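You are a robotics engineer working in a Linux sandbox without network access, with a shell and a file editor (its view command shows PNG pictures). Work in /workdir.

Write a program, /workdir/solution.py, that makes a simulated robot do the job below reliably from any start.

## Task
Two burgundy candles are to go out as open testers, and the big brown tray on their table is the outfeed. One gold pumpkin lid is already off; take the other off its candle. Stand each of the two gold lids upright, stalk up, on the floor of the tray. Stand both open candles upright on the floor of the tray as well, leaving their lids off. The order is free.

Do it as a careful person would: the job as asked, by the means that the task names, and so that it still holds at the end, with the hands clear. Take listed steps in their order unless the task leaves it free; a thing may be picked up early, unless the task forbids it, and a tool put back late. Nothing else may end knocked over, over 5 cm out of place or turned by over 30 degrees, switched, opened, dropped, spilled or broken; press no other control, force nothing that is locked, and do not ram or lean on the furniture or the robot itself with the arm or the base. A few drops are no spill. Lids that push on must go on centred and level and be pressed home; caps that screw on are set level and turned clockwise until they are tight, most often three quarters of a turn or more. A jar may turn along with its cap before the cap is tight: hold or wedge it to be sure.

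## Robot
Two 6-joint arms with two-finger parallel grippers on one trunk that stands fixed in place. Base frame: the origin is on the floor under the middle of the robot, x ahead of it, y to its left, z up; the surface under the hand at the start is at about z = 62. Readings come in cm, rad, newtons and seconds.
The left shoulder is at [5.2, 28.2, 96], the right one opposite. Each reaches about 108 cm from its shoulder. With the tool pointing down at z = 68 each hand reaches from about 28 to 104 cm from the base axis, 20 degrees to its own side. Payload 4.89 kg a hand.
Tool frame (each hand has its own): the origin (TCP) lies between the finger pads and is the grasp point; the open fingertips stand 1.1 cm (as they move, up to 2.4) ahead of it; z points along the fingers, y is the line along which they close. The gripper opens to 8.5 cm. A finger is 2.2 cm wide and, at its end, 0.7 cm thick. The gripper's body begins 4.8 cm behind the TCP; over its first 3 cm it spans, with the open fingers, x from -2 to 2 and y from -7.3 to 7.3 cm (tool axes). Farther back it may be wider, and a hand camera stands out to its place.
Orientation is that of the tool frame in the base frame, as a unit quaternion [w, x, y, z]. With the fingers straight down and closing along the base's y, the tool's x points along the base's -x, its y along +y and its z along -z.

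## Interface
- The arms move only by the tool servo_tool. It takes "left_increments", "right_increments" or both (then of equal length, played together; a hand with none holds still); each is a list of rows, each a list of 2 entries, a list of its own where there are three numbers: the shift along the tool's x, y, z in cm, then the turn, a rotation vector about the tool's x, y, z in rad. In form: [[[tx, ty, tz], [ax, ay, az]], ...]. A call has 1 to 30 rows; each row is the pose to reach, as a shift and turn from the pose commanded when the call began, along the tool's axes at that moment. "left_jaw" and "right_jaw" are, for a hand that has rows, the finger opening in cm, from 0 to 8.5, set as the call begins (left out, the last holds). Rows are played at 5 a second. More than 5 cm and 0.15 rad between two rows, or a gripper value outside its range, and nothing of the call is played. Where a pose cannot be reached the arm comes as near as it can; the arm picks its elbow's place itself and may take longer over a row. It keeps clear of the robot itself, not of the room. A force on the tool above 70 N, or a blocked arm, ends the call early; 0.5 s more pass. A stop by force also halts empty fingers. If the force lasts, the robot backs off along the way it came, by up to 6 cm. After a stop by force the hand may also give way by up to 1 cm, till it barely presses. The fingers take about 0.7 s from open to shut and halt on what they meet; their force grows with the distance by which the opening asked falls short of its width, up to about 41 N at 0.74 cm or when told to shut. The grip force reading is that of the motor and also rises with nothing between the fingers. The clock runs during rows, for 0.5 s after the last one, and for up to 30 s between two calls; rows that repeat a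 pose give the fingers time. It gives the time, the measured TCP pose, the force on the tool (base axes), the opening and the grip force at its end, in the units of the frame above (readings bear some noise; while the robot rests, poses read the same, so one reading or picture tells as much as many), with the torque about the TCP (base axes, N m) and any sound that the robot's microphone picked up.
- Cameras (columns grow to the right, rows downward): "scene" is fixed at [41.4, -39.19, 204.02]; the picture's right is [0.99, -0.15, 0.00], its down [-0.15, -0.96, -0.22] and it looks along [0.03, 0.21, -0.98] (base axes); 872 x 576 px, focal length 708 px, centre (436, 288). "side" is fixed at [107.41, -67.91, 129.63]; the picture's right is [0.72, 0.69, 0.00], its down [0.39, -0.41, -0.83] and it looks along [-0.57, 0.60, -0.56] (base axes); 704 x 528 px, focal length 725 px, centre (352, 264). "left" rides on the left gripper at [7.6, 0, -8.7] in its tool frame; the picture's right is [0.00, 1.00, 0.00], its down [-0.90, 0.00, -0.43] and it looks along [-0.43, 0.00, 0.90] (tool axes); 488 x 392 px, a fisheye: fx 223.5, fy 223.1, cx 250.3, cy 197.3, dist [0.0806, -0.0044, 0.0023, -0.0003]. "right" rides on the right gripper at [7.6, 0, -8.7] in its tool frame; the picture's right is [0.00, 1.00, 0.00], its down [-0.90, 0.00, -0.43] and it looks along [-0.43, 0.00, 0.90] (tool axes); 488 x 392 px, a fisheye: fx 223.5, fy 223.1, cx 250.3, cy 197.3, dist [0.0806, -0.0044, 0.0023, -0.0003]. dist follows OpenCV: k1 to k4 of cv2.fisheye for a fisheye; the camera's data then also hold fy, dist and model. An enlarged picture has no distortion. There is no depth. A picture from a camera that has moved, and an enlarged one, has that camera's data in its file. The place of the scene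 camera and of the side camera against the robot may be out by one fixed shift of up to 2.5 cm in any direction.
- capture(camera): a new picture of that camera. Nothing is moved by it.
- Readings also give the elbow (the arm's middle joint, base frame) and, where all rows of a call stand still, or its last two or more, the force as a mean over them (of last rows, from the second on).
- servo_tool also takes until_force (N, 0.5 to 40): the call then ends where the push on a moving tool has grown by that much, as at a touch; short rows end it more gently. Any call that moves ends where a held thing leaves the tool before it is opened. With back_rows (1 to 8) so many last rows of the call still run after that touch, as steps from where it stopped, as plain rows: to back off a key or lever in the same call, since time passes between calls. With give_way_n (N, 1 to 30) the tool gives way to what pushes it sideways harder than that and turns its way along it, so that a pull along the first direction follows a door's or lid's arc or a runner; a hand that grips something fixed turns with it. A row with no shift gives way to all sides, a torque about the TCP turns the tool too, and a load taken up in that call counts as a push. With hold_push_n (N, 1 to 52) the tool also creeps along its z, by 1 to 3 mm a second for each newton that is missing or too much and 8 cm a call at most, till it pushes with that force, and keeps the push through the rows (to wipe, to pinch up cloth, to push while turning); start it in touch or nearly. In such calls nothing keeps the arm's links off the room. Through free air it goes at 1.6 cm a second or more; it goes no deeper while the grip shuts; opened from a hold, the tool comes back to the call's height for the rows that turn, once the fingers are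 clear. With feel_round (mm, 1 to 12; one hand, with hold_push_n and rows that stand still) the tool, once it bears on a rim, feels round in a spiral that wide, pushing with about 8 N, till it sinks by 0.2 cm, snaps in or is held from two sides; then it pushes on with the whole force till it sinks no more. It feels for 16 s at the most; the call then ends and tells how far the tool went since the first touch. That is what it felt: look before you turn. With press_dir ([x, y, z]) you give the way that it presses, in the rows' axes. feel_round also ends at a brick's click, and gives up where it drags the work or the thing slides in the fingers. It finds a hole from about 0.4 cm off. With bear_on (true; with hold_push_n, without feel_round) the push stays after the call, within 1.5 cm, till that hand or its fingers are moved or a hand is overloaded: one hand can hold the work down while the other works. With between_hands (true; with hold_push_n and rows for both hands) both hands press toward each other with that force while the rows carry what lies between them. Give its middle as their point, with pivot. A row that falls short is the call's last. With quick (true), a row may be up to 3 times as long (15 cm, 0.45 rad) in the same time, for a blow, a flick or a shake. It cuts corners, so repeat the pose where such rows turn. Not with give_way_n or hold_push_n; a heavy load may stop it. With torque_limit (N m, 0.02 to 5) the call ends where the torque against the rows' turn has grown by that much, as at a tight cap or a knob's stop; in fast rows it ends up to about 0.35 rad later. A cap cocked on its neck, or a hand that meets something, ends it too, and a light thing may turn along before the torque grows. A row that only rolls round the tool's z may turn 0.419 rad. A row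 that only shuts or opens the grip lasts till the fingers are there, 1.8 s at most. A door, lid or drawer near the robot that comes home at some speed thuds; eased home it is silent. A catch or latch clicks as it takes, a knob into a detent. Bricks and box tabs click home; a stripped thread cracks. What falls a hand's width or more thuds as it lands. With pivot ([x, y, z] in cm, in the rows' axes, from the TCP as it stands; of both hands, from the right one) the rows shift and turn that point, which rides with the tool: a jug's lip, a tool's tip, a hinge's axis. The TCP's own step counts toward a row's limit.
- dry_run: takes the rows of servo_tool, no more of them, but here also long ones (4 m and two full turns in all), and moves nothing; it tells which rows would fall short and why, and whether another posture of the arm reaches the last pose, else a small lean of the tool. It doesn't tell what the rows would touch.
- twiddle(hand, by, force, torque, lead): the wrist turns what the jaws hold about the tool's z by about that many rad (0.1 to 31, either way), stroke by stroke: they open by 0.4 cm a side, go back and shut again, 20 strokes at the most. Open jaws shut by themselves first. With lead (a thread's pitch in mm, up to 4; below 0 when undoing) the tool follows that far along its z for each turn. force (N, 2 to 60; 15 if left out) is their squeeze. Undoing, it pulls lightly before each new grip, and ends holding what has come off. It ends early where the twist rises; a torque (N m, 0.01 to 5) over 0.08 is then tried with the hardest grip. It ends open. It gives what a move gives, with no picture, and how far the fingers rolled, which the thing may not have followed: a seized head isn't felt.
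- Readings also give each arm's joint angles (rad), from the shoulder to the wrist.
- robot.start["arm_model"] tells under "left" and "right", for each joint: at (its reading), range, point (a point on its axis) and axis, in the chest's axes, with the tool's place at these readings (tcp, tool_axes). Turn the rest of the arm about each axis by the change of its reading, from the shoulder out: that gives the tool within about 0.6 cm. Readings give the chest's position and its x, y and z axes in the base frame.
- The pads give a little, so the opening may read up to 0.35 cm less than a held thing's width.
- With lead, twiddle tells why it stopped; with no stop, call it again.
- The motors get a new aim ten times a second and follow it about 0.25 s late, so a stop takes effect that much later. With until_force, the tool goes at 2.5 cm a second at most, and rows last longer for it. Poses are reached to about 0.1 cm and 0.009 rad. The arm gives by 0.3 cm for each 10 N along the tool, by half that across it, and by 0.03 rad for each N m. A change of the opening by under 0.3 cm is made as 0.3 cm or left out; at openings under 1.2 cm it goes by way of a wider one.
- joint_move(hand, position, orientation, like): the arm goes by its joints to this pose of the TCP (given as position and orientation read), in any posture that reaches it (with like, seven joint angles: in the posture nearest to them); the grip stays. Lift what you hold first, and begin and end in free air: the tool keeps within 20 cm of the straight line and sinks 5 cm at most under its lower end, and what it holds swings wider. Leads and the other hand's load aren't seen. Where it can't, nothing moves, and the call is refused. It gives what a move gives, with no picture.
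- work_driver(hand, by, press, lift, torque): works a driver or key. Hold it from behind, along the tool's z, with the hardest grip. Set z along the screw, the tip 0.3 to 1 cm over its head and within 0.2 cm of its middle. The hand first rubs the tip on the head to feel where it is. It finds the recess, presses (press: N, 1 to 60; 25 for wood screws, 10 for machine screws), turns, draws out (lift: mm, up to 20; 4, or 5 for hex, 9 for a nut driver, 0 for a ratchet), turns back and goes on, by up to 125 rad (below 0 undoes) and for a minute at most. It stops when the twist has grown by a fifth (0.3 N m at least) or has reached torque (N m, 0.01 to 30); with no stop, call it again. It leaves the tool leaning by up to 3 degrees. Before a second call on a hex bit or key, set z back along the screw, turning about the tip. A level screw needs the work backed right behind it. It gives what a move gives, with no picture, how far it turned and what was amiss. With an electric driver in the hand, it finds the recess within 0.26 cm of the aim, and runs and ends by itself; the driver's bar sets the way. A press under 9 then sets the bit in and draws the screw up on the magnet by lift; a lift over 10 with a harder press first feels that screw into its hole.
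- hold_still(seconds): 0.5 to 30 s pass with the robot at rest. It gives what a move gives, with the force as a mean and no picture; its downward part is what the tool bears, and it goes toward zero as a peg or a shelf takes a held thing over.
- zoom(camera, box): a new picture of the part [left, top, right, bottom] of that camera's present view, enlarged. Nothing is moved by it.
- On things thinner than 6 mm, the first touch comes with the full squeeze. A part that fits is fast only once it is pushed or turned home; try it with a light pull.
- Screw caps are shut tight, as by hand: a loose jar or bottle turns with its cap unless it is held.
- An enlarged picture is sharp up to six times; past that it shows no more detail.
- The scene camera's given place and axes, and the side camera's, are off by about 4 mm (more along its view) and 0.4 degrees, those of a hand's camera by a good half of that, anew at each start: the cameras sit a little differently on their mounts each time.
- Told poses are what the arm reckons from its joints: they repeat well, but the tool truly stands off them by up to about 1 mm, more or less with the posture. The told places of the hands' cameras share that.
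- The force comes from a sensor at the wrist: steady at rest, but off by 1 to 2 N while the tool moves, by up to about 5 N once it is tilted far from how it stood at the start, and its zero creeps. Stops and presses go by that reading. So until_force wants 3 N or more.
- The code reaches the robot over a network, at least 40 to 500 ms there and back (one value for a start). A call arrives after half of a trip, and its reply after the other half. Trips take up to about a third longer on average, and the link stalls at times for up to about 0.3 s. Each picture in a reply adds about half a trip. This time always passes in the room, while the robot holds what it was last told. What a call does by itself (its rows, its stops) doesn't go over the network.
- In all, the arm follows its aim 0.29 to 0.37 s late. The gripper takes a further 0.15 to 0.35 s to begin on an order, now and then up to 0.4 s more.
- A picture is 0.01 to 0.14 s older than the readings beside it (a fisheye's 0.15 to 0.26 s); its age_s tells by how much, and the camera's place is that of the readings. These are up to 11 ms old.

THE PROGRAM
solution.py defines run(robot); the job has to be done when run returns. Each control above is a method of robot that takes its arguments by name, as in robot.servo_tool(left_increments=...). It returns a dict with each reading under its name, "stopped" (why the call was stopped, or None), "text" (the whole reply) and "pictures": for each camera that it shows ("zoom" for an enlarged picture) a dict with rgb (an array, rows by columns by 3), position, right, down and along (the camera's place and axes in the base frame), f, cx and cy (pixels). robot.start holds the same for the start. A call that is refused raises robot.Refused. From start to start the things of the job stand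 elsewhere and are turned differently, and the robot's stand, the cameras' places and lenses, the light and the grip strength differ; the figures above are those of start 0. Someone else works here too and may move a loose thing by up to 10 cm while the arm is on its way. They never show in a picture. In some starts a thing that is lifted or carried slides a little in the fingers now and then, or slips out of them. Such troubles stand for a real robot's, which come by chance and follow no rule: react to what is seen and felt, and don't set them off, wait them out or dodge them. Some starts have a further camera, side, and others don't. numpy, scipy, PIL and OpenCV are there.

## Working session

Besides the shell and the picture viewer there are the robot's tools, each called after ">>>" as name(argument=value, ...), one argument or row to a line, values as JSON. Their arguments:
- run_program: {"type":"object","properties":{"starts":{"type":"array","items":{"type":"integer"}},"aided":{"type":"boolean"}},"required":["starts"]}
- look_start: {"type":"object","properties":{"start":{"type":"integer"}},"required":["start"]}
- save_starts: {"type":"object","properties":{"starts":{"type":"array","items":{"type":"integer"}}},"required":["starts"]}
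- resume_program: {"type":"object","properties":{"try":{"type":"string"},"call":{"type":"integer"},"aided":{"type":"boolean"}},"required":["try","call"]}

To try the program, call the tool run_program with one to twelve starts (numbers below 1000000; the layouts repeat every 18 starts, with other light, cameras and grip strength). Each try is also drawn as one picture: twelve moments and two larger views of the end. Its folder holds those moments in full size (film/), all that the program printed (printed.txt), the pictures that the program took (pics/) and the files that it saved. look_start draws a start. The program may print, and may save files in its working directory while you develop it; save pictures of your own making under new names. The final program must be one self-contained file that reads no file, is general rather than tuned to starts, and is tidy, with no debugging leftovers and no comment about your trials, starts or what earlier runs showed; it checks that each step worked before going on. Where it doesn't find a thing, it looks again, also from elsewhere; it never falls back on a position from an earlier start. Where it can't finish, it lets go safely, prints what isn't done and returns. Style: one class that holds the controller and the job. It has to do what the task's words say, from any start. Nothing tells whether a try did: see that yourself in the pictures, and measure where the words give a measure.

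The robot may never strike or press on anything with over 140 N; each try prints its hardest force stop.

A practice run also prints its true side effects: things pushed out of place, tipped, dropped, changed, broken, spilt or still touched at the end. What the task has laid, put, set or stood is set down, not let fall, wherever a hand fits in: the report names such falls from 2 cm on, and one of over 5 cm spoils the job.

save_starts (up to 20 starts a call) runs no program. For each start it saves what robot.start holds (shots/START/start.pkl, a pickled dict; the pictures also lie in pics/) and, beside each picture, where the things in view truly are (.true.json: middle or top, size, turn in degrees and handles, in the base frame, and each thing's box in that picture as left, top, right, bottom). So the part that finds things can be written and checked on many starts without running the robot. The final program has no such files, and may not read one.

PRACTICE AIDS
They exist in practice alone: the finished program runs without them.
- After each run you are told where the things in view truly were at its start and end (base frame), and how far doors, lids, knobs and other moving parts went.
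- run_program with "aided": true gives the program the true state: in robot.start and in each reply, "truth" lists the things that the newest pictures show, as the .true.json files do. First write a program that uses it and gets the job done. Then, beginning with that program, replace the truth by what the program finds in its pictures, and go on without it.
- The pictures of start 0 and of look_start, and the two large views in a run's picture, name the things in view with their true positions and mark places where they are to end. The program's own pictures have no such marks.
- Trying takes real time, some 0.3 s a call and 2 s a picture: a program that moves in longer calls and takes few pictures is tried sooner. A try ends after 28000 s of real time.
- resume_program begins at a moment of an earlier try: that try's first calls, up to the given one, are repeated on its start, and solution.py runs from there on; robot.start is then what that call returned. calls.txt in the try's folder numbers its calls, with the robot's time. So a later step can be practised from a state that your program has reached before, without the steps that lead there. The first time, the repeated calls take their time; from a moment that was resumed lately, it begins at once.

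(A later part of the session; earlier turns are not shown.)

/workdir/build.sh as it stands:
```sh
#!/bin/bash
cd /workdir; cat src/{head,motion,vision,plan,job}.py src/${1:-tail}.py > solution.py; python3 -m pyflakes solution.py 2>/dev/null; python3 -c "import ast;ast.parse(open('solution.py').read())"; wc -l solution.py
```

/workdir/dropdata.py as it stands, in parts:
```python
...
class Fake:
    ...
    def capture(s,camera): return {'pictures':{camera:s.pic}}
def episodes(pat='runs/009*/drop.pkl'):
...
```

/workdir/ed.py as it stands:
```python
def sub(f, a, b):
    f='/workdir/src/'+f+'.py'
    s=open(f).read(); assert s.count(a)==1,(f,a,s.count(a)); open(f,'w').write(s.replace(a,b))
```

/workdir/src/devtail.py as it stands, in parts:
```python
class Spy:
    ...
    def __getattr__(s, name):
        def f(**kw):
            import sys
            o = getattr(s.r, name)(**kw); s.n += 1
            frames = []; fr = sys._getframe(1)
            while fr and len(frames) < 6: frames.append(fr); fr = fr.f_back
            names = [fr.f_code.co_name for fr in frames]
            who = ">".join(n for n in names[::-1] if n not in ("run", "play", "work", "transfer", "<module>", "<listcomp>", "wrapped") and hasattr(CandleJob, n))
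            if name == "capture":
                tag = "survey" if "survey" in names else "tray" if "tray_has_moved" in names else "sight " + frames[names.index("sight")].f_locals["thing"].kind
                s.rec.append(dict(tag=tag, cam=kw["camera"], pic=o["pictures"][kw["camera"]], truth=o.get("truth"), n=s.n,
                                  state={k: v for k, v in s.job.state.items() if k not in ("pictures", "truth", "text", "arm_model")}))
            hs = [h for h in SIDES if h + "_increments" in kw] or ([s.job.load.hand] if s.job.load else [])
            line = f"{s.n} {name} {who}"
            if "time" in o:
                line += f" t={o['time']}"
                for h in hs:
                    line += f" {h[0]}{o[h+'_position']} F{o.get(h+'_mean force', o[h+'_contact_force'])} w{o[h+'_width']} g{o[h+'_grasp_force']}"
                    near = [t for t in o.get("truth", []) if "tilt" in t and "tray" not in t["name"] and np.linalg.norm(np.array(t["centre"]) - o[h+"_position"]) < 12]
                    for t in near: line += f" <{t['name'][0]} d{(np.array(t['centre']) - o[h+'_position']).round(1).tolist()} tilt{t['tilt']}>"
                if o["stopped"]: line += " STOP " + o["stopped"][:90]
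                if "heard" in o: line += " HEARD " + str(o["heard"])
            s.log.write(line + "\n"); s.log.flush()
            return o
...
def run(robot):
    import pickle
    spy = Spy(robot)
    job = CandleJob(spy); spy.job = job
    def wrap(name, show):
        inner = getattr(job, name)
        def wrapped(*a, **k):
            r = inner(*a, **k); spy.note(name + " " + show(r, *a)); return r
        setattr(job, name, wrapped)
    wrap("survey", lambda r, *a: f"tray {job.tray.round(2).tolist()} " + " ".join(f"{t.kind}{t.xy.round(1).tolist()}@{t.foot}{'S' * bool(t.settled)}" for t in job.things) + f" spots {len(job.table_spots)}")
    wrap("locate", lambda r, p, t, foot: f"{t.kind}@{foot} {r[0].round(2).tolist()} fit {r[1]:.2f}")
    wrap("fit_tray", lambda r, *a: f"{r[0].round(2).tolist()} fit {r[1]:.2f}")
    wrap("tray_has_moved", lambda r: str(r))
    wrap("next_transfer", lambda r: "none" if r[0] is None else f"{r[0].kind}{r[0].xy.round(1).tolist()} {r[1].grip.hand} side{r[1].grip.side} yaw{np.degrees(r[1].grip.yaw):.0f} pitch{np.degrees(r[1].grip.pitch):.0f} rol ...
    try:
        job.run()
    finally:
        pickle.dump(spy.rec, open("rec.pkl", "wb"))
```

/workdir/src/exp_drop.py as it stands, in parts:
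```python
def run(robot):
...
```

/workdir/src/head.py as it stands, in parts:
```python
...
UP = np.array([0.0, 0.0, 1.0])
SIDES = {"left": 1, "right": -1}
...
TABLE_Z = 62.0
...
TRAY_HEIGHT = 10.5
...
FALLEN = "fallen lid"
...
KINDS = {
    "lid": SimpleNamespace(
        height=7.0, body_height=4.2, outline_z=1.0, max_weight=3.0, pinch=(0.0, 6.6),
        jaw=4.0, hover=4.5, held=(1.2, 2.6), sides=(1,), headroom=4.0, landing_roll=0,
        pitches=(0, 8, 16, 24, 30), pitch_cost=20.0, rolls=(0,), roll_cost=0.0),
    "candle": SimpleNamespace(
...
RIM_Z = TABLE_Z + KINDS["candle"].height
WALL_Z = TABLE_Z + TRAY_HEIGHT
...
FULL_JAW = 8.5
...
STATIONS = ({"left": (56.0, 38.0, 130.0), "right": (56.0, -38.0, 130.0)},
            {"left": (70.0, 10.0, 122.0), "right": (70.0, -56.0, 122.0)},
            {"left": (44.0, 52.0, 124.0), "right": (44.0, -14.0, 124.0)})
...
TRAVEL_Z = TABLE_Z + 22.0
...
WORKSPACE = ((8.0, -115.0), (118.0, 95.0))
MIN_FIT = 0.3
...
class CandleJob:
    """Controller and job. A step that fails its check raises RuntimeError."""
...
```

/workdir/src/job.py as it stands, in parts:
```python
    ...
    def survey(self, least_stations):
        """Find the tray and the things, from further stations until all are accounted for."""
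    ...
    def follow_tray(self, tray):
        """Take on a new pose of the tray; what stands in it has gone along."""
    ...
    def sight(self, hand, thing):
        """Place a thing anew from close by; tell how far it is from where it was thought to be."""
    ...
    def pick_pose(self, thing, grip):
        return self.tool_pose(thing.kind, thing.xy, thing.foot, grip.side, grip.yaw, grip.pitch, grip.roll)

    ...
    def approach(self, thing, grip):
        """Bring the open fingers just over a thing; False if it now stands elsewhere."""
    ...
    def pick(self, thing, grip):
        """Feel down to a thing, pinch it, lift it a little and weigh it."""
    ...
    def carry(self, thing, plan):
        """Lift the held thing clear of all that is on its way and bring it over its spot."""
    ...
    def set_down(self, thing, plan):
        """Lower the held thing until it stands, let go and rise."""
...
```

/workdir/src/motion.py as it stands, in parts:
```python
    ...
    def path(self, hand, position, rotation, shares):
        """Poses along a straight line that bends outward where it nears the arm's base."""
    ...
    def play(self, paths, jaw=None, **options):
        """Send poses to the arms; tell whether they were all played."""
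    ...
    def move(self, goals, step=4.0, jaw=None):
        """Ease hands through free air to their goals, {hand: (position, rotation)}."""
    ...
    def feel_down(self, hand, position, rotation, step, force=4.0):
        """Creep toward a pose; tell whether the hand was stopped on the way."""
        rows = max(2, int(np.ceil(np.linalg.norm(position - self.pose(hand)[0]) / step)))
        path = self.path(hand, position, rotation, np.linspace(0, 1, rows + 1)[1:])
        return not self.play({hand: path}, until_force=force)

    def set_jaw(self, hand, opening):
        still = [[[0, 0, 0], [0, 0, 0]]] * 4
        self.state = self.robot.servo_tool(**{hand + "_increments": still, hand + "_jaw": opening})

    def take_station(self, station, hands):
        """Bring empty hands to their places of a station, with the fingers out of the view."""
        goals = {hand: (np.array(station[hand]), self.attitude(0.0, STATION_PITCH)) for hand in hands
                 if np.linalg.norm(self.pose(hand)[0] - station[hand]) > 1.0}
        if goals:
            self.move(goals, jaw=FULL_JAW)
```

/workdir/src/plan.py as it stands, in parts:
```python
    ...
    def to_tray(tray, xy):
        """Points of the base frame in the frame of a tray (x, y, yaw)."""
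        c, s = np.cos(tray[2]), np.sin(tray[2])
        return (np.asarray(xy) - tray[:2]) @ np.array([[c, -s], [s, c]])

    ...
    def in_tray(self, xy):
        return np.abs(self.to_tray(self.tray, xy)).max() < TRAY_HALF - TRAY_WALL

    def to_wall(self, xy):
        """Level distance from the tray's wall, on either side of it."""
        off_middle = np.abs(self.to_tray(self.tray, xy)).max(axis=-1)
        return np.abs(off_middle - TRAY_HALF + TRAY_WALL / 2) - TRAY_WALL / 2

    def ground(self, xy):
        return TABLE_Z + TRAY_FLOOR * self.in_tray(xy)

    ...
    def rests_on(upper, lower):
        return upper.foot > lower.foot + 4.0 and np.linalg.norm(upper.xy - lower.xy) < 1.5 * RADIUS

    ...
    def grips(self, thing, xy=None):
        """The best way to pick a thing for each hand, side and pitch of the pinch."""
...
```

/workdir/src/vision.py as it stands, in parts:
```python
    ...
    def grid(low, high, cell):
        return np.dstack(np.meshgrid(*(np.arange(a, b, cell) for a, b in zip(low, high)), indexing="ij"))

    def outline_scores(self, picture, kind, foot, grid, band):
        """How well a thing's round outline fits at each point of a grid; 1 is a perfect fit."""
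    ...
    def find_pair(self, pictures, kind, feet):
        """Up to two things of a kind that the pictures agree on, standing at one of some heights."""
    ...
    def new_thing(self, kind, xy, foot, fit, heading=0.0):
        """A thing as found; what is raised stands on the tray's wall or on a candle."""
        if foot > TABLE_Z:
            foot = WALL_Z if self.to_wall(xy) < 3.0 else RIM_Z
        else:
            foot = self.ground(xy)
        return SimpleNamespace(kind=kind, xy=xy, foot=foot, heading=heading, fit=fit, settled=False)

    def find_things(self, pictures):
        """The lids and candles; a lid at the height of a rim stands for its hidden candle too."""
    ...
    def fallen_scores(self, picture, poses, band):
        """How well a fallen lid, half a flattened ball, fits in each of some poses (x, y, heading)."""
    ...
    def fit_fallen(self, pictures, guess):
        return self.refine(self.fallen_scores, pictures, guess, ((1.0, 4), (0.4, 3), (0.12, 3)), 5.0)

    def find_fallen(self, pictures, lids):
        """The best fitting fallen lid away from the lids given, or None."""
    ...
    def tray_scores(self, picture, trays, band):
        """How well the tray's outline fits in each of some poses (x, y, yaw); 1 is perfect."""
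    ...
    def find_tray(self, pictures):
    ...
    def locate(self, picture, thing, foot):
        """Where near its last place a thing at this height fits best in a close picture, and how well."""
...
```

```bash
cd /workdir && cat src/exp_drop.py && cat falltest.py && cat dropdata.py && cat ed.py && cat plantest.py && ls runs | tail -30 && cat mont.py
```

```text
def run(robot):
    import pickle
    job = CandleJob(robot); rec = []
    rng = np.random.default_rng(int(abs(robot.start["left_position"][0]) * 1000))
    calls = [0]
    def truth():
        seen = {}
        for cam in ("left", "right", "scene"):
            o = robot.capture(camera=cam)
            for t in o["truth"]:
                seen[(t["name"], tuple(np.round(t.get("centre", t.get("top")))))] = t
            if cam != "scene": rec.append(dict(tag="home", cam=cam, pic=o["pictures"][cam], truth=o["truth"]))
        return list(seen.values())
    job.survey(1)
    try:
      for k in range(5):
        lids = [t for t in job.things if t.kind == "lid"]
        if not lids: break
        lid = max(lids, key=lambda t: t.foot)
        grip = min([g for h in SIDES for g in job.grips(h, lid)], key=lambda g: g.cost + 3 * (g.hand == "left"))
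        hand = grip.hand
        if not job.approach(lid, grip): break
        job.pick(lid, grip)
        to = job.tray[:2] - lid.xy; to /= np.linalg.norm(to)
        if lid.foot > 66 and rng.random() < 0.7:
            xy = lid.xy + to * rng.uniform(1.5, 8); what = "candle %.1f" % np.linalg.norm(xy - lid.xy)
        else:
            line = job.tray[:2] - to * np.arange(0, 40, 0.1)[:, None]
            d = rng.uniform(-4, 4)
            xy = line[np.abs(np.abs(job.to_tray(job.tray, line)).max(axis=1) - 18.75 - d).argmin()]; what = "wall %.1f" % d
        job.carry(lid, SimpleNamespace(grip=grip, xy=xy, foot=62.0, yaw=grip.yaw))
        pos, rot = job.pose(hand)
        job.play({hand: job.path(hand, pos + np.append(to, 0) * 6, rot, np.array([.33, .67, 1, 1, 1, 1, 1, 1]))}, jaw=3.0)
        job.load = None
        job.take_station(STATIONS[0], [hand])
        T = truth()
        L = [t for t in T if "lid" in t["name"]]
        print(k, what, "t=%.0f" % job.state["time"], [(t["centre"], t["tilt"], "tray" if job.in_tray(t["centre"][:2]) else "") for t in L])
        job.things = [SimpleNamespace(kind=t["name"].split()[-1], xy=np.array(t["centre"][:2]), foot=t["foot_top_z"][0], settled=False)
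                      for t in T if "tray" not in t["name"] and t["tilt"] < 6 and t["centre"][2] > 60]
        for t in L:
            if t["tilt"] >= 6 and t["centre"][2] > 60 and np.linalg.norm(np.array(t["centre"][:2]) - xy) < 30:
                c = np.array(t["centre"][:2]); h = "left" if c[1] > 15 else "right"
                for off in ((-2, 0), (6, 9), (6, -9)):
                    try:
                        job.move({h: (np.array([min(c[0] + off[0], 88), c[1] + off[1], 92.0]), job.attitude(0.0))})
                    except RuntimeError as e: print(e)
                    o = robot.capture(camera=h); rec.append(dict(tag="close", cam=h, pic=o["pictures"][h], truth=o["truth"]))
                job.take_station(STATIONS[0], [h])
    except (RuntimeError, ValueError) as e:
        print("ERR", e)
    pickle.dump(dict(rec=rec, white=job.white, tray=job.tray), open("drop.pkl", "wb"))
from dropdata import *
def kind(t): return t['name'].split()[-1]
for e in episodes():
    j=e['job']; j.tries=[]; t0=time.time()
    tt=[t for t in e['truth'] if t['name'].startswith('upper')][0]
    j.tray=np.array([*tt['top'][:2],np.radians(tt['yaw']+.5)])
    L=[t for t in e['truth'] if kind(t)=='lid']
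    def desc(th):
        t=min(L,key=lambda t:np.linalg.norm(np.array(t['centre'][:2])-th.xy))
        xy=th.xy+(2.5*np.array([np.cos(th.heading),np.sin(th.heading)]) if th.kind==FALLEN else 0)
        err=np.linalg.norm(xy-t['centre'][:2]); bad=err>2.5 or (th.kind==FALLEN)!=(t['tilt']>100) or (th.kind=='lid' and abs(th.foot-t['foot_top_z'][0])>1)
        return f"{th.kind[0]}@{th.foot} e{err:.1f} s{th.fit:.2f}"+(f" BAD(tilt{t['tilt']})" if bad else '')
    lids,candles=j.find_things(e['home'])
    s=f"{e['name']} [{' '.join(str(t['tilt']) for t in L)}] c{len(candles)} "+' | '.join(desc(t) for t in lids)
    lids=[l for l in lids if 'BAD' not in desc(l)]
    for k in range(3-len(lids)):
        f=j.find_fallen(e['home'],lids)
        if f is None: s+=' | none'; break
        s+=' | '+desc(f); lids.append(f)
    j.things=lids[:2]+candles; j.table_spots=j.find_table_spots(e['home'])
    for f in lids[:2]:
        if f.kind==FALLEN:
            g=j.grips(f); p=j.best_landing(g,f,*j.bare_spots(f)); h=np.array([np.cos(f.heading),np.sin(f.heading)])
            s+=f" || wall{j.to_wall(f.xy+6.5*h):.1f} "+(f"{p.grip.hand[0]} y{np.degrees(p.grip.yaw):.0f} p{np.degrees(p.grip.pitch):.0f} r{np.degrees(p.grip.roll):.0f} ->{p.xy} y{np.degrees(p.yaw):.0f} c{p.cost:.0f}" if p else f'NOPLAN {len(g)}')
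    print(s,f'{time.time()-t0:.1f}s')
import pickle,glob,sys,time
exec(''.join(open(f'src/{n}.py').read() for n in ['head','motion','vision','plan']))
np.set_printoptions(precision=2,suppress=True,linewidth=200)
class Fake:
    start={}
    def capture(s,camera): return {'pictures':{camera:s.pic}}
def episodes(pat='runs/009*/drop.pkl'):
    for f in sorted(glob.glob(pat)):
        D=pickle.load(open(f,'rb')); fk=Fake(); j=CandleJob(fk); j.white=D['white']; j.tray=D['tray']
        eps=[]
        for r in D['rec']:
            fk.pic=r['pic']; p=j.look(r['cam']); p['truth']=r['truth']
            if r['tag']=='home' and r['cam']=='left': eps.append(dict(name=f.split('/')[1][4:]+':%d'%len(eps),job=j,home=[],close=[]))
            eps[-1][r['tag']].append(p)
        for e in eps:
            seen={}
            for p in e['home']+e['close']:
                for t in p['truth']: seen[(t['name'],tuple(np.round(t.get('centre',t.get('top')))))]=t
            e['truth']=list(seen.values()); yield e
def sub(f, a, b):
    f='/workdir/src/'+f+'.py'
    s=open(f).read(); assert s.count(a)==1,(f,a,s.count(a)); open(f,'w').write(s.replace(a,b))
import json,glob,time,sys
from scipy.spatial import Delaunay
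exec(''.join(open(f'src/{n}.py').read() for n in ['head','motion','plan']))
def truth(s):
    seen={}
    for f in glob.glob(f'shots/{s}/pics/*.true.json'):
        for t in json.load(open(f))['things']: seen[(t['name'],tuple(t.get('centre',t.get('top'))))]=t
    return list(seen.values())
def sim(s,rng=None,verbose=True,jit=0):
    j=CandleJob(SimpleNamespace(start={}))
    for t in truth(s):
        if t['name'].startswith('upper'): j.tray=np.array([*t['top'][:2],np.radians(t['yaw'])])
        elif 'tray' not in t['name']: j.things.append(SimpleNamespace(kind=t['name'].split()[-1],xy=np.array(t['centre'][:2]),foot=t['foot_top_z'][0],settled=False))
    if jit:
        d=rng.normal(0,jit,2)
        j.tray[:2]+=d
        for t in j.things: t.xy=t.xy+d
    grid=np.mgrid[30:100:3.,-90:70:3.].reshape(2,-1).T
    j.table_spots=grid[Delaunay([t.xy for t in j.things]+[j.tray[:2]],qhull_options='QJ').find_simplex(grid)>=0]
    out=[]
    t0=time.time()
    for k in range(12):
        th,p=j.next_transfer()
        if th is None: break
        g=p.grip
        out.append(f"{th.kind[0]}{th.xy.round().astype(int).tolist()} {g.hand[0]} s{g.side} y{np.degrees(g.yaw):.0f} p{np.degrees(g.pitch):.0f} r{np.degrees(g.roll):.0f} ->{'T' if p.quarter else 'RELAY'}{p.xy.round().astype(int).tolist()} y{np.degrees(p.yaw):.0f} c{p.cost:.0f}")
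        th.xy=p.xy; th.foot=j.ground(p.xy); th.settled=j.in_tray(p.xy)
    ok=all(j.in_tray(t.xy) for t in j.things)
    if verbose or not ok: print(s,'OK' if ok else 'FAIL',len(j.things),f'{time.time()-t0:.1f}s',' | '.join(out) if not ok or verbose>1 else len(out))
    return ok
if __name__=='__main__':
    for s in range(18): sim(s)
006_start9
007_start13
007_start14
007_start15
007_start16
007_start17
007_start2
007_start5
008_start18
008_start19
008_start20
008_start21
008_start22
008_start23
008_start24
008_start25
008_start26
008_start27
008_start28
008_start29
009_start36
009_start37
009_start39
009_start41
009_start44
009_start45
009_start46
009_start49
009_start50
009_start52
import sys,cv2,numpy as np
def mont(files,out,cols=3,w=650):
    ims=[]
    for f in files:
        im=cv2.imread(f) if isinstance(f,str) else f
        s=w/im.shape[1]
        im=cv2.resize(im,None,fx=s,fy=s,interpolation=cv2.INTER_AREA if s<1 else cv2.INTER_CUBIC)
        if isinstance(f,str): cv2.putText(im,f.split('/')[-1][:-4],(3,16),0,0.55,(0,0,255),2)
        ims.append(im)
    h=max(i.shape[0] for i in ims)
    ims=[np.pad(i[:,:w],((0,h-i.shape[0]),(0,max(0,w-i.shape[1])),(0,0))) for i in ims]
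    while len(ims)%cols: ims.append(np.zeros_like(ims[0]))
    cv2.imwrite(out,np.vstack([np.hstack(ims[i:i+cols]) for i in range(0,len(ims),cols)]))
if __name__=='__main__':
    mont(sys.argv[4:],sys.argv[1],int(sys.argv[2]),int(sys.argv[3]))
```

```bash
cd /workdir && cat > cmpfit.py <<'EOF'
from dropdata import *
def kind(t): return t['name'].split()[-1]
def cmp(j,pics,t):
    c=np.array(t['centre'][:2]); grid=j.grid(c-20,c+20,0.5); near=np.linalg.norm(grid-c,axis=2)<9
    out=[]
    for foot in (TABLE_Z,RIM_Z,WALL_Z):
        s=np.sort([j.outline_scores(p,'lid',foot,grid,1.8) for p in pics],axis=0); s=0.6*s[-1]+0.4*s[-2]
        out.append((s*near).max())
    f=max(j.fit_fallen(pics,[*c,h])[1] for h in np.arange(4)*np.pi/2)
    return out,f
if __name__=='__main__':
  for e in episodes():
    j=e['job']
    for t in e['truth']:
        if kind(t)=='lid' and t['centre'][2]>60:
            u,f=cmp(j,e['home'],t)
            print(e['name'],'tilt',t['tilt'],'foot',t['foot_top_z'][0],'tray' if j.in_tray(t['centre'][:2]) else '','wall%.1f'%j.to_wall(np.array(t['centre'][:2])),np.round(u,2),'fallen %.2f'%f,'ratio %.2f'%(f/max(u)))
EOF
python3 cmpfit.py | sort -k3,3n -k5,5n
```

```text
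start36:0 tilt 0 foot 62.0  wall45.2 [0.49 0.27 0.14] fallen 0.32 ratio 0.66
start37:0 tilt 0 foot 62.0  wall33.2 [0.53 0.25 0.21] fallen 0.34 ratio 0.64
start41:0 tilt 0 foot 62.0  wall25.8 [0.5  0.27 0.15] fallen 0.35 ratio 0.70
start44:0 tilt 0 foot 62.0  wall36.6 [0.49 0.24 0.15] fallen 0.34 ratio 0.70
start44:1 tilt 0 foot 62.0  wall36.6 [0.48 0.24 0.15] fallen 0.30 ratio 0.62
start44:2 tilt 0 foot 62.0  wall36.6 [0.48 0.24 0.15] fallen 0.34 ratio 0.70
start44:3 tilt 0 foot 62.0  wall36.6 [0.48 0.24 0.15] fallen 0.34 ratio 0.71
start45:0 tilt 0 foot 62.0  wall40.6 [0.5  0.24 0.16] fallen 0.32 ratio 0.65
start46:0 tilt 0 foot 62.0  wall44.5 [0.53 0.27 0.22] fallen 0.33 ratio 0.63
start49:0 tilt 0 foot 62.0  wall38.4 [0.48 0.23 0.19] fallen 0.34 ratio 0.72
start50:0 tilt 0 foot 62.0  wall22.9 [0.47 0.21 0.17] fallen 0.29 ratio 0.63
start52:0 tilt 0 foot 62.0  wall29.4 [0.49 0.26 0.16] fallen 0.33 ratio 0.68
start44:2 tilt 0 foot 62.4 tray wall5.7 [0.33 0.19 0.13] fallen 0.37 ratio 1.14
start50:3 tilt 0 foot 62.4 tray wall8.4 [0.37 0.2  0.16] fallen 0.34 ratio 0.91
start44:0 tilt 0 foot 69.8  wall18.4 [0.27 0.46 0.32] fallen 0.39 ratio 0.83
start37:1 tilt 0 foot 72.5  wall-0.2 [0.19 0.34 0.5 ] fallen 0.35 ratio 0.71
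start44:1 tilt 0 foot 72.5  wall-0.0 [0.14 0.3  0.49] fallen 0.34 ratio 0.68
start45:1 tilt 0 foot 72.5  wall0.1 [0.17 0.33 0.48] fallen 0.30 ratio 0.63
start45:2 tilt 0 foot 72.5  wall-0.2 [0.17 0.33 0.48] fallen 0.34 ratio 0.72
start50:1 tilt 0 foot 72.5 tray wall1.3 [0.16 0.27 0.41] fallen 0.30 ratio 0.73
start50:2 tilt 0 foot 72.5 tray wall3.3 [0.16 0.27 0.41] fallen 0.35 ratio 0.84
start50:4 tilt 0 foot 72.5  wall-0.4 [0.14 0.31 0.42] fallen 0.32 ratio 0.77
start45:0 tilt 130 foot 57.3  wall18.4 [0.2  0.18 0.19] fallen 0.51 ratio 2.54
start45:1 tilt 130 foot 57.3  wall18.4 [0.2  0.18 0.19] fallen 0.50 ratio 2.55
start45:2 tilt 130 foot 57.3  wall18.4 [0.19 0.17 0.19] fallen 0.50 ratio 2.62
start45:3 tilt 130 foot 57.3  wall18.4 [0.19 0.18 0.2 ] fallen 0.50 ratio 2.58
start36:0 tilt 130 foot 58.0  wall3.8 [0.17 0.25 0.18] fallen 0.59 ratio 2.36
start36:1 tilt 130 foot 58.0  wall3.8 [0.18 0.25 0.18] fallen 0.59 ratio 2.39
start46:0 tilt 132 foot 57.6  wall37.1 [0.22 0.18 0.16] fallen 0.59 ratio 2.65
start46:1 tilt 132 foot 57.6  wall37.1 [0.22 0.18 0.16] fallen 0.59 ratio 2.64
start46:1 tilt 133 foot 57.2  wall14.4 [0.2  0.2  0.15] fallen 0.64 ratio 3.20
start52:0 tilt 133 foot 57.4  wall15.4 [0.23 0.19 0.18] fallen 0.56 ratio 2.50
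start52:1 tilt 133 foot 57.4  wall15.4 [0.21 0.18 0.17] fallen 0.57 ratio 2.66
start41:0 tilt 133 foot 57.8 tray wall8.4 [0.21 0.21 0.19] fallen 0.60 ratio 2.79
start44:4 tilt 134 foot 57.3  wall14.4 [0.22 0.21 0.18] fallen 0.56 ratio 2.61
start45:3 tilt 134 foot 57.7 tray wall9.8 [0.19 0.16 0.12] fallen 0.43 ratio 2.29
start52:1 tilt 134 foot 57.7 tray wall6.9 [0.23 0.26 0.26] fallen 0.65 ratio 2.49
start36:1 tilt 134 foot 57.9 tray wall8.0 [0.16 0.33 0.26] fallen 0.38 ratio 1.15
start49:0 tilt 136 foot 57.0  wall9.8 [0.16 0.12 0.13] fallen 0.41 ratio 2.65
start49:1 tilt 136 foot 57.0  wall9.8 [0.16 0.12 0.13] fallen 0.42 ratio 2.63
start50:0 tilt 136 foot 57.0  wall3.1 [0.11 0.1  0.1 ] fallen 0.20 ratio 1.77
start50:1 tilt 136 foot 57.0  wall3.1 [0.12 0.19 0.14] fallen 0.24 ratio 1.30
start50:2 tilt 136 foot 57.0  wall3.1 [0.14 0.21 0.18] fallen 0.27 ratio 1.26
start50:3 tilt 136 foot 57.0  wall3.1 [0.12 0.1  0.1 ] fallen 0.20 ratio 1.67
start50:4 tilt 136 foot 57.0  wall3.1 [0.11 0.11 0.14] fallen 0.21 ratio 1.51
start37:2 tilt 137 foot 57.4 tray wall11.1 [0.17 0.14 0.13] fallen 0.55 ratio 3.29
start37:0 tilt 137 foot 57.9  wall6.3 [0.18 0.15 0.13] fallen 0.53 ratio 2.93
start37:1 tilt 137 foot 57.9  wall6.3 [0.19 0.15 0.14] fallen 0.53 ratio 2.85
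start37:2 tilt 137 foot 57.9  wall6.3 [0.19 0.16 0.14] fallen 0.53 ratio 2.78
start44:3 tilt 138 foot 57.5 tray wall5.7 [0.17 0.33 0.28] fallen 0.44 ratio 1.35
start44:4 tilt 138 foot 57.5 tray wall5.7 [0.18 0.32 0.28] fallen 0.45 ratio 1.37
start49:1 tilt 138 foot 58.2 tray wall10.4 [0.2  0.19 0.18] fallen 0.55 ratio 2.74
```

```bash
cd /workdir && cat > e1.py <<'EOF'
from ed import sub
# vision
sub('vision','''    def find_pair(self, pictures, kind, feet):
        """Up to two things of a kind that the pictures agree on, standing at one of some heights."""
        grid = self.grid(*WORKSPACE, 0.5)
        scores = np.sort([[self.outline_scores(picture, kind, foot, grid, 1.8) for picture in pictures]
                          for foot in feet], axis=1)
        scores = 0.6 * scores[:, -1] + 0.4 * scores[:, -2]
        found = []
        while len(found) < 2 and scores.max() > MIN_FIT:
''','''    @staticmethod
    def agreed(scores):
        """Scores on which the two best of some pictures (the first axis) agree."""
        best_two = np.sort(scores, axis=0)[-2:]
        return 0.4 * best_two[0] + 0.6 * best_two[-1]

    def find_upright(self, pictures, kind, feet):
        """The things of a kind that stand at one of some heights, the clearest first."""
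        grid = self.grid(*WORKSPACE, 0.5)
        scores = self.agreed([[self.outline_scores(picture, kind, foot, grid, 1.8) for foot in feet]
                              for picture in pictures])
        found = []
        while scores.max() > MIN_FIT:
''')
sub('vision','''        lids = self.find_pair(pictures, "lid", (TABLE_Z, RIM_Z, WALL_Z))
        candles = self.find_pair(pictures, "candle", (TABLE_Z,))
        for lid in lids:
            if lid.foot == RIM_Z and not any(self.rests_on(lid, candle) for candle in candles):
                candles.append(self.new_thing("candle", lid.xy, TABLE_Z, lid.fit))
        return lids, candles
''','''        lids, candles = [], self.find_upright(pictures, "candle", (TABLE_Z,))[:2]
        for lid in self.find_upright(pictures, "lid", (TABLE_Z, RIM_Z, WALL_Z)):
            hides = lid.foot == RIM_Z and not any(self.rests_on(lid, candle) for candle in candles)
            if len(lids) < 2 and len(candles) + hides <= 2:
                lids.append(lid)
                candles += [self.new_thing("candle", lid.xy, TABLE_Z)] * hides
        for _ in range(2 - len(lids)):
            lids += self.find_fallen(pictures, lids)
        return lids + candles
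''')
sub('vision','self.new_thing(kind, grid[row, column], feet[level], scores.max())','self.new_thing(kind, grid[row, column], feet[level])')
sub('vision','def new_thing(self, kind, xy, foot, fit, heading=0.0):','def new_thing(self, kind, xy, foot, heading=0.0):')
sub('vision','heading=heading, fit=fit, settled=False','heading=heading, settled=False')
sub('vision','''    @staticmethod
    def refine(scorer, pictures''','''    def refine(self, scorer, pictures''')
sub('vision','''scores = np.mean([scorer(picture, poses, max(1.0, 1.8 * step)) for picture in pictures], axis=0)''','''scores = self.agreed([scorer(picture, poses, max(1.0, 1.8 * step)) for picture in pictures])''')
sub('vision','''"""The best fitting fallen lid away from the lids given, or None."""''','''"""The best fitting fallen lid away from the lids given, as a list of one or none."""''')
sub('vision','''scores = np.sum([[self.fallen_scores(picture, row, 2.4) for row in poses] for picture in pictures], axis=0)''','''scores = self.agreed([[self.fallen_scores(picture, row, 2.4) for row in poses] for picture in pictures])''')
sub('vision','''return self.new_thing(FALLEN, pose[:2], TABLE_Z, fit, pose[2]) if fit > 0.8 * MIN_FIT else None''','''return [self.new_thing(FALLEN, pose[:2], TABLE_Z, pose[2])] if fit > MIN_FALLEN_FIT else []''')
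sub('head','MIN_FIT = 0.3\n','MIN_FIT = 0.3\nMIN_FALLEN_FIT = 0.38\n')
# job
sub('job','''        pictures = []
        for count, station in enumerate(STATIONS, 1):
            self.take_station(station, SIDES)
            pictures += [self.look(hand, rebalance=True) for hand in SIDES]
            tray = self.find_tray(pictures)
            lids, candles = self.find_things(pictures)
            if count >= least_stations and tray is not None and len(lids) == len(candles) == 2:
                break
        self.take_station(STATIONS[0], SIDES)
        if tray is None:
            raise RuntimeError("the tray is not to be seen")
        self.follow_tray(tray)
        settled = [thing for thing in self.things if thing.settled]
        self.things = lids + candles[:2]
        for thing in self.things:
            if thing.foot == TABLE_Z:
                thing.foot = self.ground(thing.xy)
                thing.settled = self.in_tray(thing.xy) and any(
                    old.kind == thing.kind and np.linalg.norm(old.xy - thing.xy) < 3.0 for old in settled)
        self.table_spots''','''        pictures, things = [], None
        for count, station in enumerate(STATIONS, 1):
            self.take_station(station, SIDES)
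            pictures += [self.look(hand, rebalance=True) for hand in SIDES]
            tray = self.find_tray(pictures)
            if tray is not None:
                self.follow_tray(tray)
                things = self.find_things(pictures)
                if count >= least_stations and len(things) == 4:
                    break
        self.take_station(STATIONS[0], SIDES)
        if things is None:
            raise RuntimeError("the tray is not to be seen")
        for thing in things:
            thing.settled = thing.foot < RIM_Z and self.in_tray(thing.xy) and any(
                old.settled and old.kind == thing.kind and np.linalg.norm(old.xy - thing.xy) < 3.0
                for old in self.things)
        self.things = things
        self.table_spots''')
sub('job','''old_fit = np.mean([self.tray_scores(picture, self.tray[None], 1.0) for picture in pictures])''','''old_fit = self.agreed([self.tray_scores(picture, self.tray[None], 1.0)[0] for picture in pictures])''')
sub('job','''        picture = self.look(hand)
        xy, fit = self.locate(picture, thing, thing.foot)
        if fit < MIN_FIT - 0.1 * self.in_tray(xy):
            raise RuntimeError(f"the {thing.kind} is not where it was seen")
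''','''        picture = self.look(hand)
        if thing.kind == FALLEN:
            pose, fit = self.fit_fallen([picture], [*thing.xy, thing.heading])
            xy, thing.heading = pose[:2], pose[2]
        else:
            xy, fit = self.locate(picture, thing, thing.foot)
        if fit < MIN_FIT - 0.1 * self.in_tray(xy):
            raise RuntimeError(f"the {thing.kind} is not where it was seen")
''')
sub('job','''plan.grip.side, plan.yaw, plan.grip.pitch)''','''plan.grip.side, plan.yaw, plan.grip.pitch, plan.roll)''')
sub('job','''        planned = thing.xy
        for look in range(5):
            position, rotation = self.pick_pose(thing, grip)
            position[2] = position[2] + 4.5 if look else TRAVEL_Z
            self.move({grip.hand: (position, rotation)}, jaw=KINDS[thing.kind].jaw)
            shift = self.sight(grip.hand, thing)
            if np.linalg.norm(thing.xy - planned) > 2.5:
''','''        spec, planned_xy, planned_heading = KINDS[thing.kind], thing.xy, thing.heading
        for look in range(5):
            position, rotation = self.pick_pose(thing, grip)
            position[2] = position[2] + spec.hover if look else TRAVEL_Z
            self.move({grip.hand: (position, rotation)}, jaw=spec.jaw)
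            shift = self.sight(grip.hand, thing)
            if np.linalg.norm(thing.xy - planned_xy) > 2.5 or abs(thing.heading - planned_heading) > 0.2:
''')
sub('job','''origin = SimpleNamespace(grip=grip, xy=thing.xy, foot=thing.foot, yaw=grip.yaw)''','''origin = SimpleNamespace(grip=grip, xy=thing.xy, foot=thing.foot, yaw=grip.yaw,
                                 roll=grip.roll * (thing.kind == FALLEN))''')
sub('job','tops = [TABLE_Z + TRAY_HEIGHT] + [','tops = [WALL_Z] + [')
sub('job','''                   or self.feel_down(hand, position - 1.0 * UP, rotation, step=0.2))''','''                   or self.feel_down(hand, position - 3.5 * UP, rotation, step=0.2))''')
sub('job','''        self.set_jaw(hand, KINDS[self.load.thing.kind].jaw)
        self.load = None
''','''        self.set_jaw(hand, KINDS[self.load.thing.kind].jaw)
        self.load = None
        position, rotation = self.pose(hand)
        if rotation.apply(UP)[2] > -0.7:
            # Fingers that lie nearly level are drawn out from under the thing.
            self.set_jaw(hand, FULL_JAW)
            self.move({hand: (position - 10.0 * rotation.apply(UP) * [1, 1, 0], rotation)}, step=1.5)
''')
sub('job','''        self.set_down(thing, plan)
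        if self.sight(hand, thing) > 2.5:
''','''        self.set_down(thing, plan)
        if thing.kind == FALLEN:
            thing.kind = "lid"
        elif self.sight(hand, thing) > 2.5:
''')
sub('job','KINDS[thing.kind].pinch_z - 1.0','KINDS[thing.kind].pinch[1] - 1.0')
sub('job','''for t in self.things) for kind in KINDS}''','''for t in self.things)
                   for kind in ("lid", "candle")}''')
EOF
python3 e1.py
python3 - <<'EOF'
s=open('/workdir/src/devtail.py').read()
s=s.replace('''    wrap("tray_has_moved"''','''    wrap("fit_fallen", lambda r, p, g: f"{len(p)} pics {r[0].round(2).tolist()} fit {r[1]:.2f}")
    wrap("tray_has_moved"''')
s=s.replace('''    try:
        job.run()''','''    try:
        if "prelude" in globals(): prelude(job, spy)
        job.run()''')
s=s.replace('''tag = "survey" if "survey" in names else "tray" if "tray_has_moved" in names else "sight " + frames[names.index("sight")].f_locals["thing"].kind''','''tag = "survey" if "survey" in names else "tray" if "tray_has_moved" in names else "sight " + frames[names.index("sight")].f_locals["thing"].kind if "sight" in names else "other"''')
open('/workdir/src/devtail.py','w').write(s)
open('/workdir/src/exp_drop.py','w').write(s+'''

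def prelude(job, robot):
    rng = np.random.default_rng(int(abs(robot.start["left_position"][0]) * 1000))
    job.survey(1)
    for k in range(3):
        lid = max([t for t in job.things if t.kind == "lid"], key=lambda t: t.foot)
        grip = min(job.grips(lid), key=lambda g: g.cost + 3 * (g.hand == "left"))
        if job.approach(lid, grip): break
    hand = grip.hand
    job.pick(lid, grip)
    to = job.tray[:2] - lid.xy; to /= np.linalg.norm(to)
    if lid.foot > 66 and rng.random() < 0.7:
        xy = lid.xy + to * rng.uniform(1.5, 8); what = "candle %.1f" % np.linalg.norm(xy - lid.xy)
    else:
        line = job.tray[:2] - to * np.arange(0, 40, 0.1)[:, None]
        d = rng.uniform(-4, 4)
        xy = line[np.abs(np.abs(job.to_tray(job.tray, line)).max(axis=1) - 18.75 - d).argmin()]; what = "wall %.1f" % d
    job.carry(lid, SimpleNamespace(grip=grip, xy=xy, foot=62.0, yaw=grip.yaw, roll=0.0))
    pos, rot = job.pose(hand)
    job.play({hand: job.path(hand, pos + np.append(to, 0) * 6, rot, np.array([.33, .67, 1, 1, 1, 1, 1, 1]))}, jaw=3.0)
    job.load = None
    job.take_station(STATIONS[0], [hand])
    T = robot.capture(camera="scene").get("truth", [])
    print("DROP", what, "call", robot.n, [(t["centre"], t["tilt"], "tray" if job.in_tray(t["centre"][:2]) else "") for t in T if "lid" in t["name"]])
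''')
s=open('/workdir/plantest.py').read().replace("settled=False))","settled=False,heading=0.0))")
open('/workdir/plantest.py','w').write(s)
EOF
./build.sh exp_drop; python3 plantest.py
```

```text
908 solution.py
0 OK 4 0.4s 4
1 OK 4 0.5s 4
2 OK 4 0.4s 4
3 OK 4 0.4s 4
4 OK 4 1.0s 5
5 OK 4 0.4s 4
6 OK 4 0.4s 4
7 OK 4 0.3s 4
8 OK 4 0.4s 4
9 OK 4 0.4s 4
10 OK 4 0.4s 4
11 OK 4 0.4s 4
12 OK 4 0.4s 4
13 OK 4 0.4s 4
14 OK 4 0.4s 4
15 OK 4 1.2s 5
16 OK 4 0.4s 4
17 OK 4 1.2s 5
```

>>> run_program(
  starts=[41,45,46,52],
  aided=true,
)

```text
start 41: the program crashed; ended at 6 s after 3 calls; force stops 0; side effects: none; picture: runs/010_start41/film.png
truly, at the start (base frame, cm): gold pumpkin lid middle [50.0, 39.8, 65.5], turned -180.0 degrees; upper left wreath tray top [52.4, -20.0, 62.4], turned 43.0 degrees; burgundy candle middle [74.9, 43.5, 65.9], turned 175.0 degrees; gold pumpkin lid middle [74.9, 43.5, 73.4], turned 175.0 degrees; burgundy candle middle [31.7, 26.5, 65.9], turned 144.0 degrees; kraft wreath tray middle [52.5, -19.9, 67.2], turned 44.0 degrees
truly, at the end (base frame, cm): gold pumpkin lid middle [50.0, 39.8, 65.5], turned -180.0 degrees; upper left wreath tray top [52.4, -20.0, 62.4], turned 43.0 degrees; burgundy candle middle [74.9, 43.5, 65.9], turned 175.0 degrees; gold pumpkin lid middle [74.9, 43.5, 73.4], turned 175.0 degrees; burgundy candle middle [31.7, 26.5, 65.9], turned 144.0 degrees
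Traceback (most recent call last):
  File "solution.py", line 880, in run
    if "prelude" in globals(): prelude(job, spy)
                               ~~~~~~~^^^^^^^^^^
  File "solution.py", line 888, in prelude
    job.survey(1)
    ~~~~~~~~~~^^^
  File "solution.py", line 871, in wrapped
    r = inner(*a, **k); spy.note(name + " " + show(r, *a)); return r
  File "solution.py", line 599, in survey
    things = self.find_things(pictures)
  File "solution.py", line 302, in find_things
    candles += [self.new_thing("candle", lid.xy, TABLE_Z)] * hides
               ~~~~~~~~~~~~~~~~~~~~~~~~~~~~~~~~~~~~~~~~~~~~^~~~~~~
TypeError: can't multiply sequence by non-int of type 'numpy.bool'

start 45: the program crashed; ended at 4 s after 3 calls; force stops 0; side effects: none; picture: runs/010_start45/film.png
truly, at the start (base frame, cm): gold pumpkin lid middle [55.0, 30.7, 65.5], turned 180.0 degrees; upper left wreath tray top [68.0, -38.3, 62.4], turned 158.0 degrees; burgundy candle middle [71.6, 22.3, 65.9], turned -104.0 degrees; gold pumpkin lid middle [71.6, 22.3, 73.4], turned -104.0 degrees; burgundy candle middle [59.7, 0.9, 65.9], turned -29.0 degrees; kraft wreath tray middle [67.9, -38.2, 67.2], turned 159.0 degrees
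truly, at the end (base frame, cm): gold pumpkin lid middle [55.0, 30.7, 65.5], turned 180.0 degrees; upper left wreath tray top [68.0, -38.3, 62.4], turned 158.0 degrees; burgundy candle middle [71.6, 22.3, 65.9], turned -104.0 degrees; gold pumpkin lid middle [71.6, 22.3, 73.4], turned -104.0 degrees; burgundy candle middle [59.7, 0.9, 65.9], turned -29.0 degrees
Traceback (most recent call last):
  File "solution.py", line 880, in run
    if "prelude" in globals(): prelude(job, spy)
                               ~~~~~~~^^^^^^^^^^
  File "solution.py", line 888, in prelude
    job.survey(1)
    ~~~~~~~~~~^^^
  File "solution.py", line 871, in wrapped
    r = inner(*a, **k); spy.note(name + " " + show(r, *a)); return r
  File "solution.py", line 599, in survey
    things = self.find_things(pictures)
  File "solution.py", line 302, in find_things
    candles += [self.new_thing("candle", lid.xy, TABLE_Z)] * hides
               ~~~~~~~~~~~~~~~~~~~~~~~~~~~~~~~~~~~~~~~~~~~~^~~~~~~
TypeError: can't multiply sequence by non-int of type 'numpy.bool'

start 46: the program crashed; ended at 5 s after 3 calls; force stops 0; side effects: none; picture: runs/010_start46/film.png
truly, at the start (base frame, cm): gold pumpkin lid middle [46.4, 25.0, 65.5], turned 180.0 degrees; upper left wreath tray top [51.3, -41.3, 62.4], turned -14.0 degrees; burgundy candle middle [74.3, 28.0, 65.9], turned 8.0 degrees; gold pumpkin lid middle [74.3, 28.0, 73.4], turned 8.0 degrees; burgundy candle middle [63.8, 1.5, 65.9], turned -178.0 degrees; kraft wreath tray middle [51.4, -41.3, 67.2], turned -13.0 degrees
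truly, at the end (base frame, cm): gold pumpkin lid middle [46.4, 25.0, 65.5], turned 180.0 degrees; upper left wreath tray top [51.3, -41.3, 62.4], turned -14.0 degrees; burgundy candle middle [74.3, 28.0, 65.9], turned 8.0 degrees; gold pumpkin lid middle [74.3, 28.0, 73.4], turned 8.0 degrees; burgundy candle middle [63.8, 1.5, 65.9], turned -178.0 degrees
Traceback (most recent call last):
  File "solution.py", line 880, in run
    if "prelude" in globals(): prelude(job, spy)
                               ~~~~~~~^^^^^^^^^^
  File "solution.py", line 888, in prelude
    job.survey(1)
    ~~~~~~~~~~^^^
  File "solution.py", line 871, in wrapped
    r = inner(*a, **k); spy.note(name + " " + show(r, *a)); return r
  File "solution.py", line 599, in survey
    things = self.find_things(pictures)
  File "solution.py", line 302, in find_things
    candles += [self.new_thing("candle", lid.xy, TABLE_Z)] * hides
               ~~~~~~~~~~~~~~~~~~~~~~~~~~~~~~~~~~~~~~~~~~~~^~~~~~~
TypeError: can't multiply sequence by non-int of type 'numpy.bool'

start 52: the program crashed; ended at 5 s after 3 calls; force stops 0; side effects: none; picture: runs/010_start52/film.png
truly, at the start (base frame, cm): gold pumpkin lid middle [43.9, 35.0, 65.5], turned 180.0 degrees; upper left wreath tray top [69.0, -26.6, 62.4], turned 154.0 degrees; burgundy candle middle [67.5, 22.8, 65.9], turned -138.0 degrees; gold pumpkin lid middle [67.5, 22.8, 73.4], turned -138.0 degrees; burgundy candle middle [35.9, 19.1, 65.9], turned 39.0 degrees; kraft wreath tray middle [68.9, -26.5, 67.2], turned 155.0 degrees
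truly, at the end (base frame, cm): gold pumpkin lid middle [43.9, 35.0, 65.5], turned 180.0 degrees; upper left wreath tray top [69.0, -26.6, 62.4], turned 154.0 degrees; burgundy candle middle [67.5, 22.8, 65.9], turned -138.0 degrees; gold pumpkin lid middle [67.5, 22.8, 73.4], turned -138.0 degrees; burgundy candle middle [35.9, 19.1, 65.9], turned 39.0 degrees
Traceback (most recent call last):
  File "solution.py", line 880, in run
    if "prelude" in globals(): prelude(job, spy)
                               ~~~~~~~^^^^^^^^^^
  File "solution.py", line 888, in prelude
    job.survey(1)
    ~~~~~~~~~~^^^
  File "solution.py", line 871, in wrapped
    r = inner(*a, **k); spy.note(name + " " + show(r, *a)); return r
  File "solution.py", line 599, in survey
    things = self.find_things(pictures)
  File "solution.py", line 302, in find_things
    candles += [self.new_thing("candle", lid.xy, TABLE_Z)] * hides
               ~~~~~~~~~~~~~~~~~~~~~~~~~~~~~~~~~~~~~~~~~~~~^~~~~~~
TypeError: can't multiply sequence by non-int of type 'numpy.bool'
```

```bash
cd /workdir && python3 - <<'EOF'
from ed import sub
sub('vision','''            hides = lid.foot == RIM_Z and not any(self.rests_on(lid, candle) for candle in candles)
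            if len(lids) < 2 and len(candles) + hides <= 2:
                lids.append(lid)
                candles += [self.new_thing("candle", lid.xy, TABLE_Z)] * hides
''','''            if lid.foot == RIM_Z and not any(self.rests_on(lid, candle) for candle in candles):
                if len(candles) == 2:
                    continue
                candles.append(self.new_thing("candle", lid.xy, TABLE_Z))
            lids.append(lid)
            if len(lids) == 2:
                break
''')
EOF
./build.sh exp_drop
cat > replay.py <<'EOF'
"""Survey code on the survey pictures of earlier dev runs."""
import pickle,glob,sys,time
exec(''.join(open(f'src/{n}.py').read() for n in ['head','motion','vision','plan']))
np.set_printoptions(precision=2,suppress=True,linewidth=200)
class Fake:
    start={}
    def capture(s,camera): return {'pictures':{camera:s.pic}}
def one(f):
    R=pickle.load(open(f,'rb')); fk=Fake(); j=CandleJob(fk); out=[]
    groups=[]; last=-9
    for r in R:
        if r['tag']!='survey': continue
        if r['cam']=='left' and np.linalg.norm(np.array(r['state']['left_position'])-STATIONS[0]['left'])<2: groups.append([])
        groups[-1].append(r)
    for g in groups:
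        pics=[]; seen={}
        for r in g:
            fk.pic=r['pic']; pics.append(j.look(r['cam'],True))
            for t in r['truth'] or []: seen[(t['name'],tuple(np.round(t.get('centre',t.get('top')))))]=t
        T=[t for t in seen.values() if 'tray' not in t['name']]
        j.tray=j.find_tray(pics)
        if j.tray is None: out.append('NOTRAY'); continue
        tt=[t for t in seen.values() if t['name'].startswith('upper')]
        s=f"n{len(pics)} tray e{np.linalg.norm(j.tray[:2]-tt[0]['top'][:2]):.1f}" if tt else f"n{len(pics)}"
        th=j.find_things(pics)
        for t in th:
            c=[u for u in T if u['name'].split()[-1]==t.kind.split()[-1]]
            xy=t.xy+(2.5*np.array([np.cos(t.heading),np.sin(t.heading)]) if t.kind==FALLEN else 0)
            if not c: s+=f" {t.kind[0]}?"; continue
            u=min(c,key=lambda u:np.linalg.norm(np.array(u['centre'][:2])-xy)); e=np.linalg.norm(np.array(u['centre'][:2])-xy)
            bad=e>2.5 or (t.kind==FALLEN)!=(u['tilt']>100) or (t.kind!=FALLEN and abs(t.foot-u['foot_top_z'][0])>1)
            s+=f" {t.kind[0]}{e:.1f}"+('BAD' if bad else '')
        if len(th)!=4: s+=' MISSING'
        out.append(s)
    return f.split('/')[1]+' '+' | '.join(out)
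if __name__=='__main__':
    from multiprocessing import Pool
    for s in Pool(4).imap(one,sorted(sum([glob.glob(a+'/rec.pkl') for a in sys.argv[1:]],[]))): print(s)
EOF
nproc; python3 replay.py 'runs/007*' 'runs/008*'
```

```text
911 solution.py
2
007_start13 n2 tray e0.1 l0.0 l0.2 c0.4 c0.2 | n4 tray e0.1 l0.9 l1.2 c0.4 c0.4
007_start14 n2 tray e1.0 l0.8 l1.1 c0.7 c1.1 | n6 tray e0.8 l0.8 f1.1 c0.7 c1.5 | n6 tray e0.8 l0.2 f1.2 c0.7 c0.8 | n6 tray e0.9 l0.6 f1.2 c0.5 c0.9
007_start15 n2 tray e0.5 l0.6 l0.1 c0.1 c0.6 | n2 tray e0.4 l0.2 l0.1 c0.1 c0.5 | n2 tray e0.5 l0.2 l0.1 c0.2 c0.4
007_start16 n2 tray e0.5 l0.1 l0.5 c0.6 c0.5 | n2 tray e0.4 l0.2 l0.3 c0.1 c0.1
007_start17 n2 tray e0.3 l0.3 l0.4 c0.1 c0.4 | n2 tray e0.2 l0.5 l0.1 c0.3 c0.4
007_start2 n2 tray e0.5 l0.5 l0.3 c0.4 c0.3 | n2 tray e0.5 l0.3 l0.5 c0.5 c0.6
007_start5 n2 tray e0.2 l0.2 l0.4 c0.2 c0.4 | n2 tray e0.3 l0.2 l0.1 c0.2 c0.4
008_start18 n2 tray e0.3 l0.6 l0.2 c0.8 c0.2 | n2 tray e0.4 l0.1 l0.2 c0.4 c0.5
008_start19 n2 tray e0.5 l0.2 l0.5 c0.4 c0.5 | n2 tray e0.6 l0.6 l0.5 c0.3 c0.3
008_start20 n2 tray e0.5 l0.0 l0.4 c0.4 c0.4 | n2 tray e0.4 l0.6 l0.2 c0.5 c0.2
008_start21 n2 tray e0.4 l0.4 l0.3 c0.4 c0.4 | n2 tray e0.4 l0.5 l0.0 c0.6 c0.4
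008_start22 n2 tray e0.3 l0.7 l0.8 c0.5 c0.8 | n2 tray e0.2 l0.4 l0.4 c0.3 c0.2
008_start23 n2 tray e0.4 l0.5 l0.9 c0.3 c0.5 | n2 tray e0.4 l0.6 l0.4 c0.8 c0.7
008_start24 n2 tray e0.5 l0.6 l0.3 c0.9 c0.3 | n4 tray e0.3 l0.4 l0.4 c0.1 c0.1
008_start25 n2 tray e0.4 l0.6 l0.4 c0.4 c0.4 | n2 tray e0.4 l0.8 l0.3 c0.3 c0.0
008_start26 n2 tray e0.1 l0.5 l0.1 c0.6 c0.5 | n2 tray e0.1 l0.3 l0.4 c0.3 c0.4
008_start27 n2 tray e0.5 l0.6 l0.6 c0.7 c0.6 | n2 tray e0.5 l0.2 l0.6 c0.4 c0.5
008_start28 n2 tray e0.6 l0.6 l0.8 c0.8 c0.8 | n2 tray e0.5 l0.5 l0.1 c0.8 c0.6
008_start29 n2 tray e0.6 l0.5 l0.6 c0.2 c0.6 | n6 tray e0.7 l0.5 c0.2 c0.6 MISSING | n6 tray e0.7 l0.6 c0.7 c0.3 MISSING
```

```bash
cd /workdir && python3 - <<'EOF'
from ed import sub
sub('job','if count >= least_stations and len(things) == 4:','if count >= least_stations and sum(thing.kind != FALLEN for thing in things) == 4:')
EOF
./build.sh exp_drop
```

```text
911 solution.py
```

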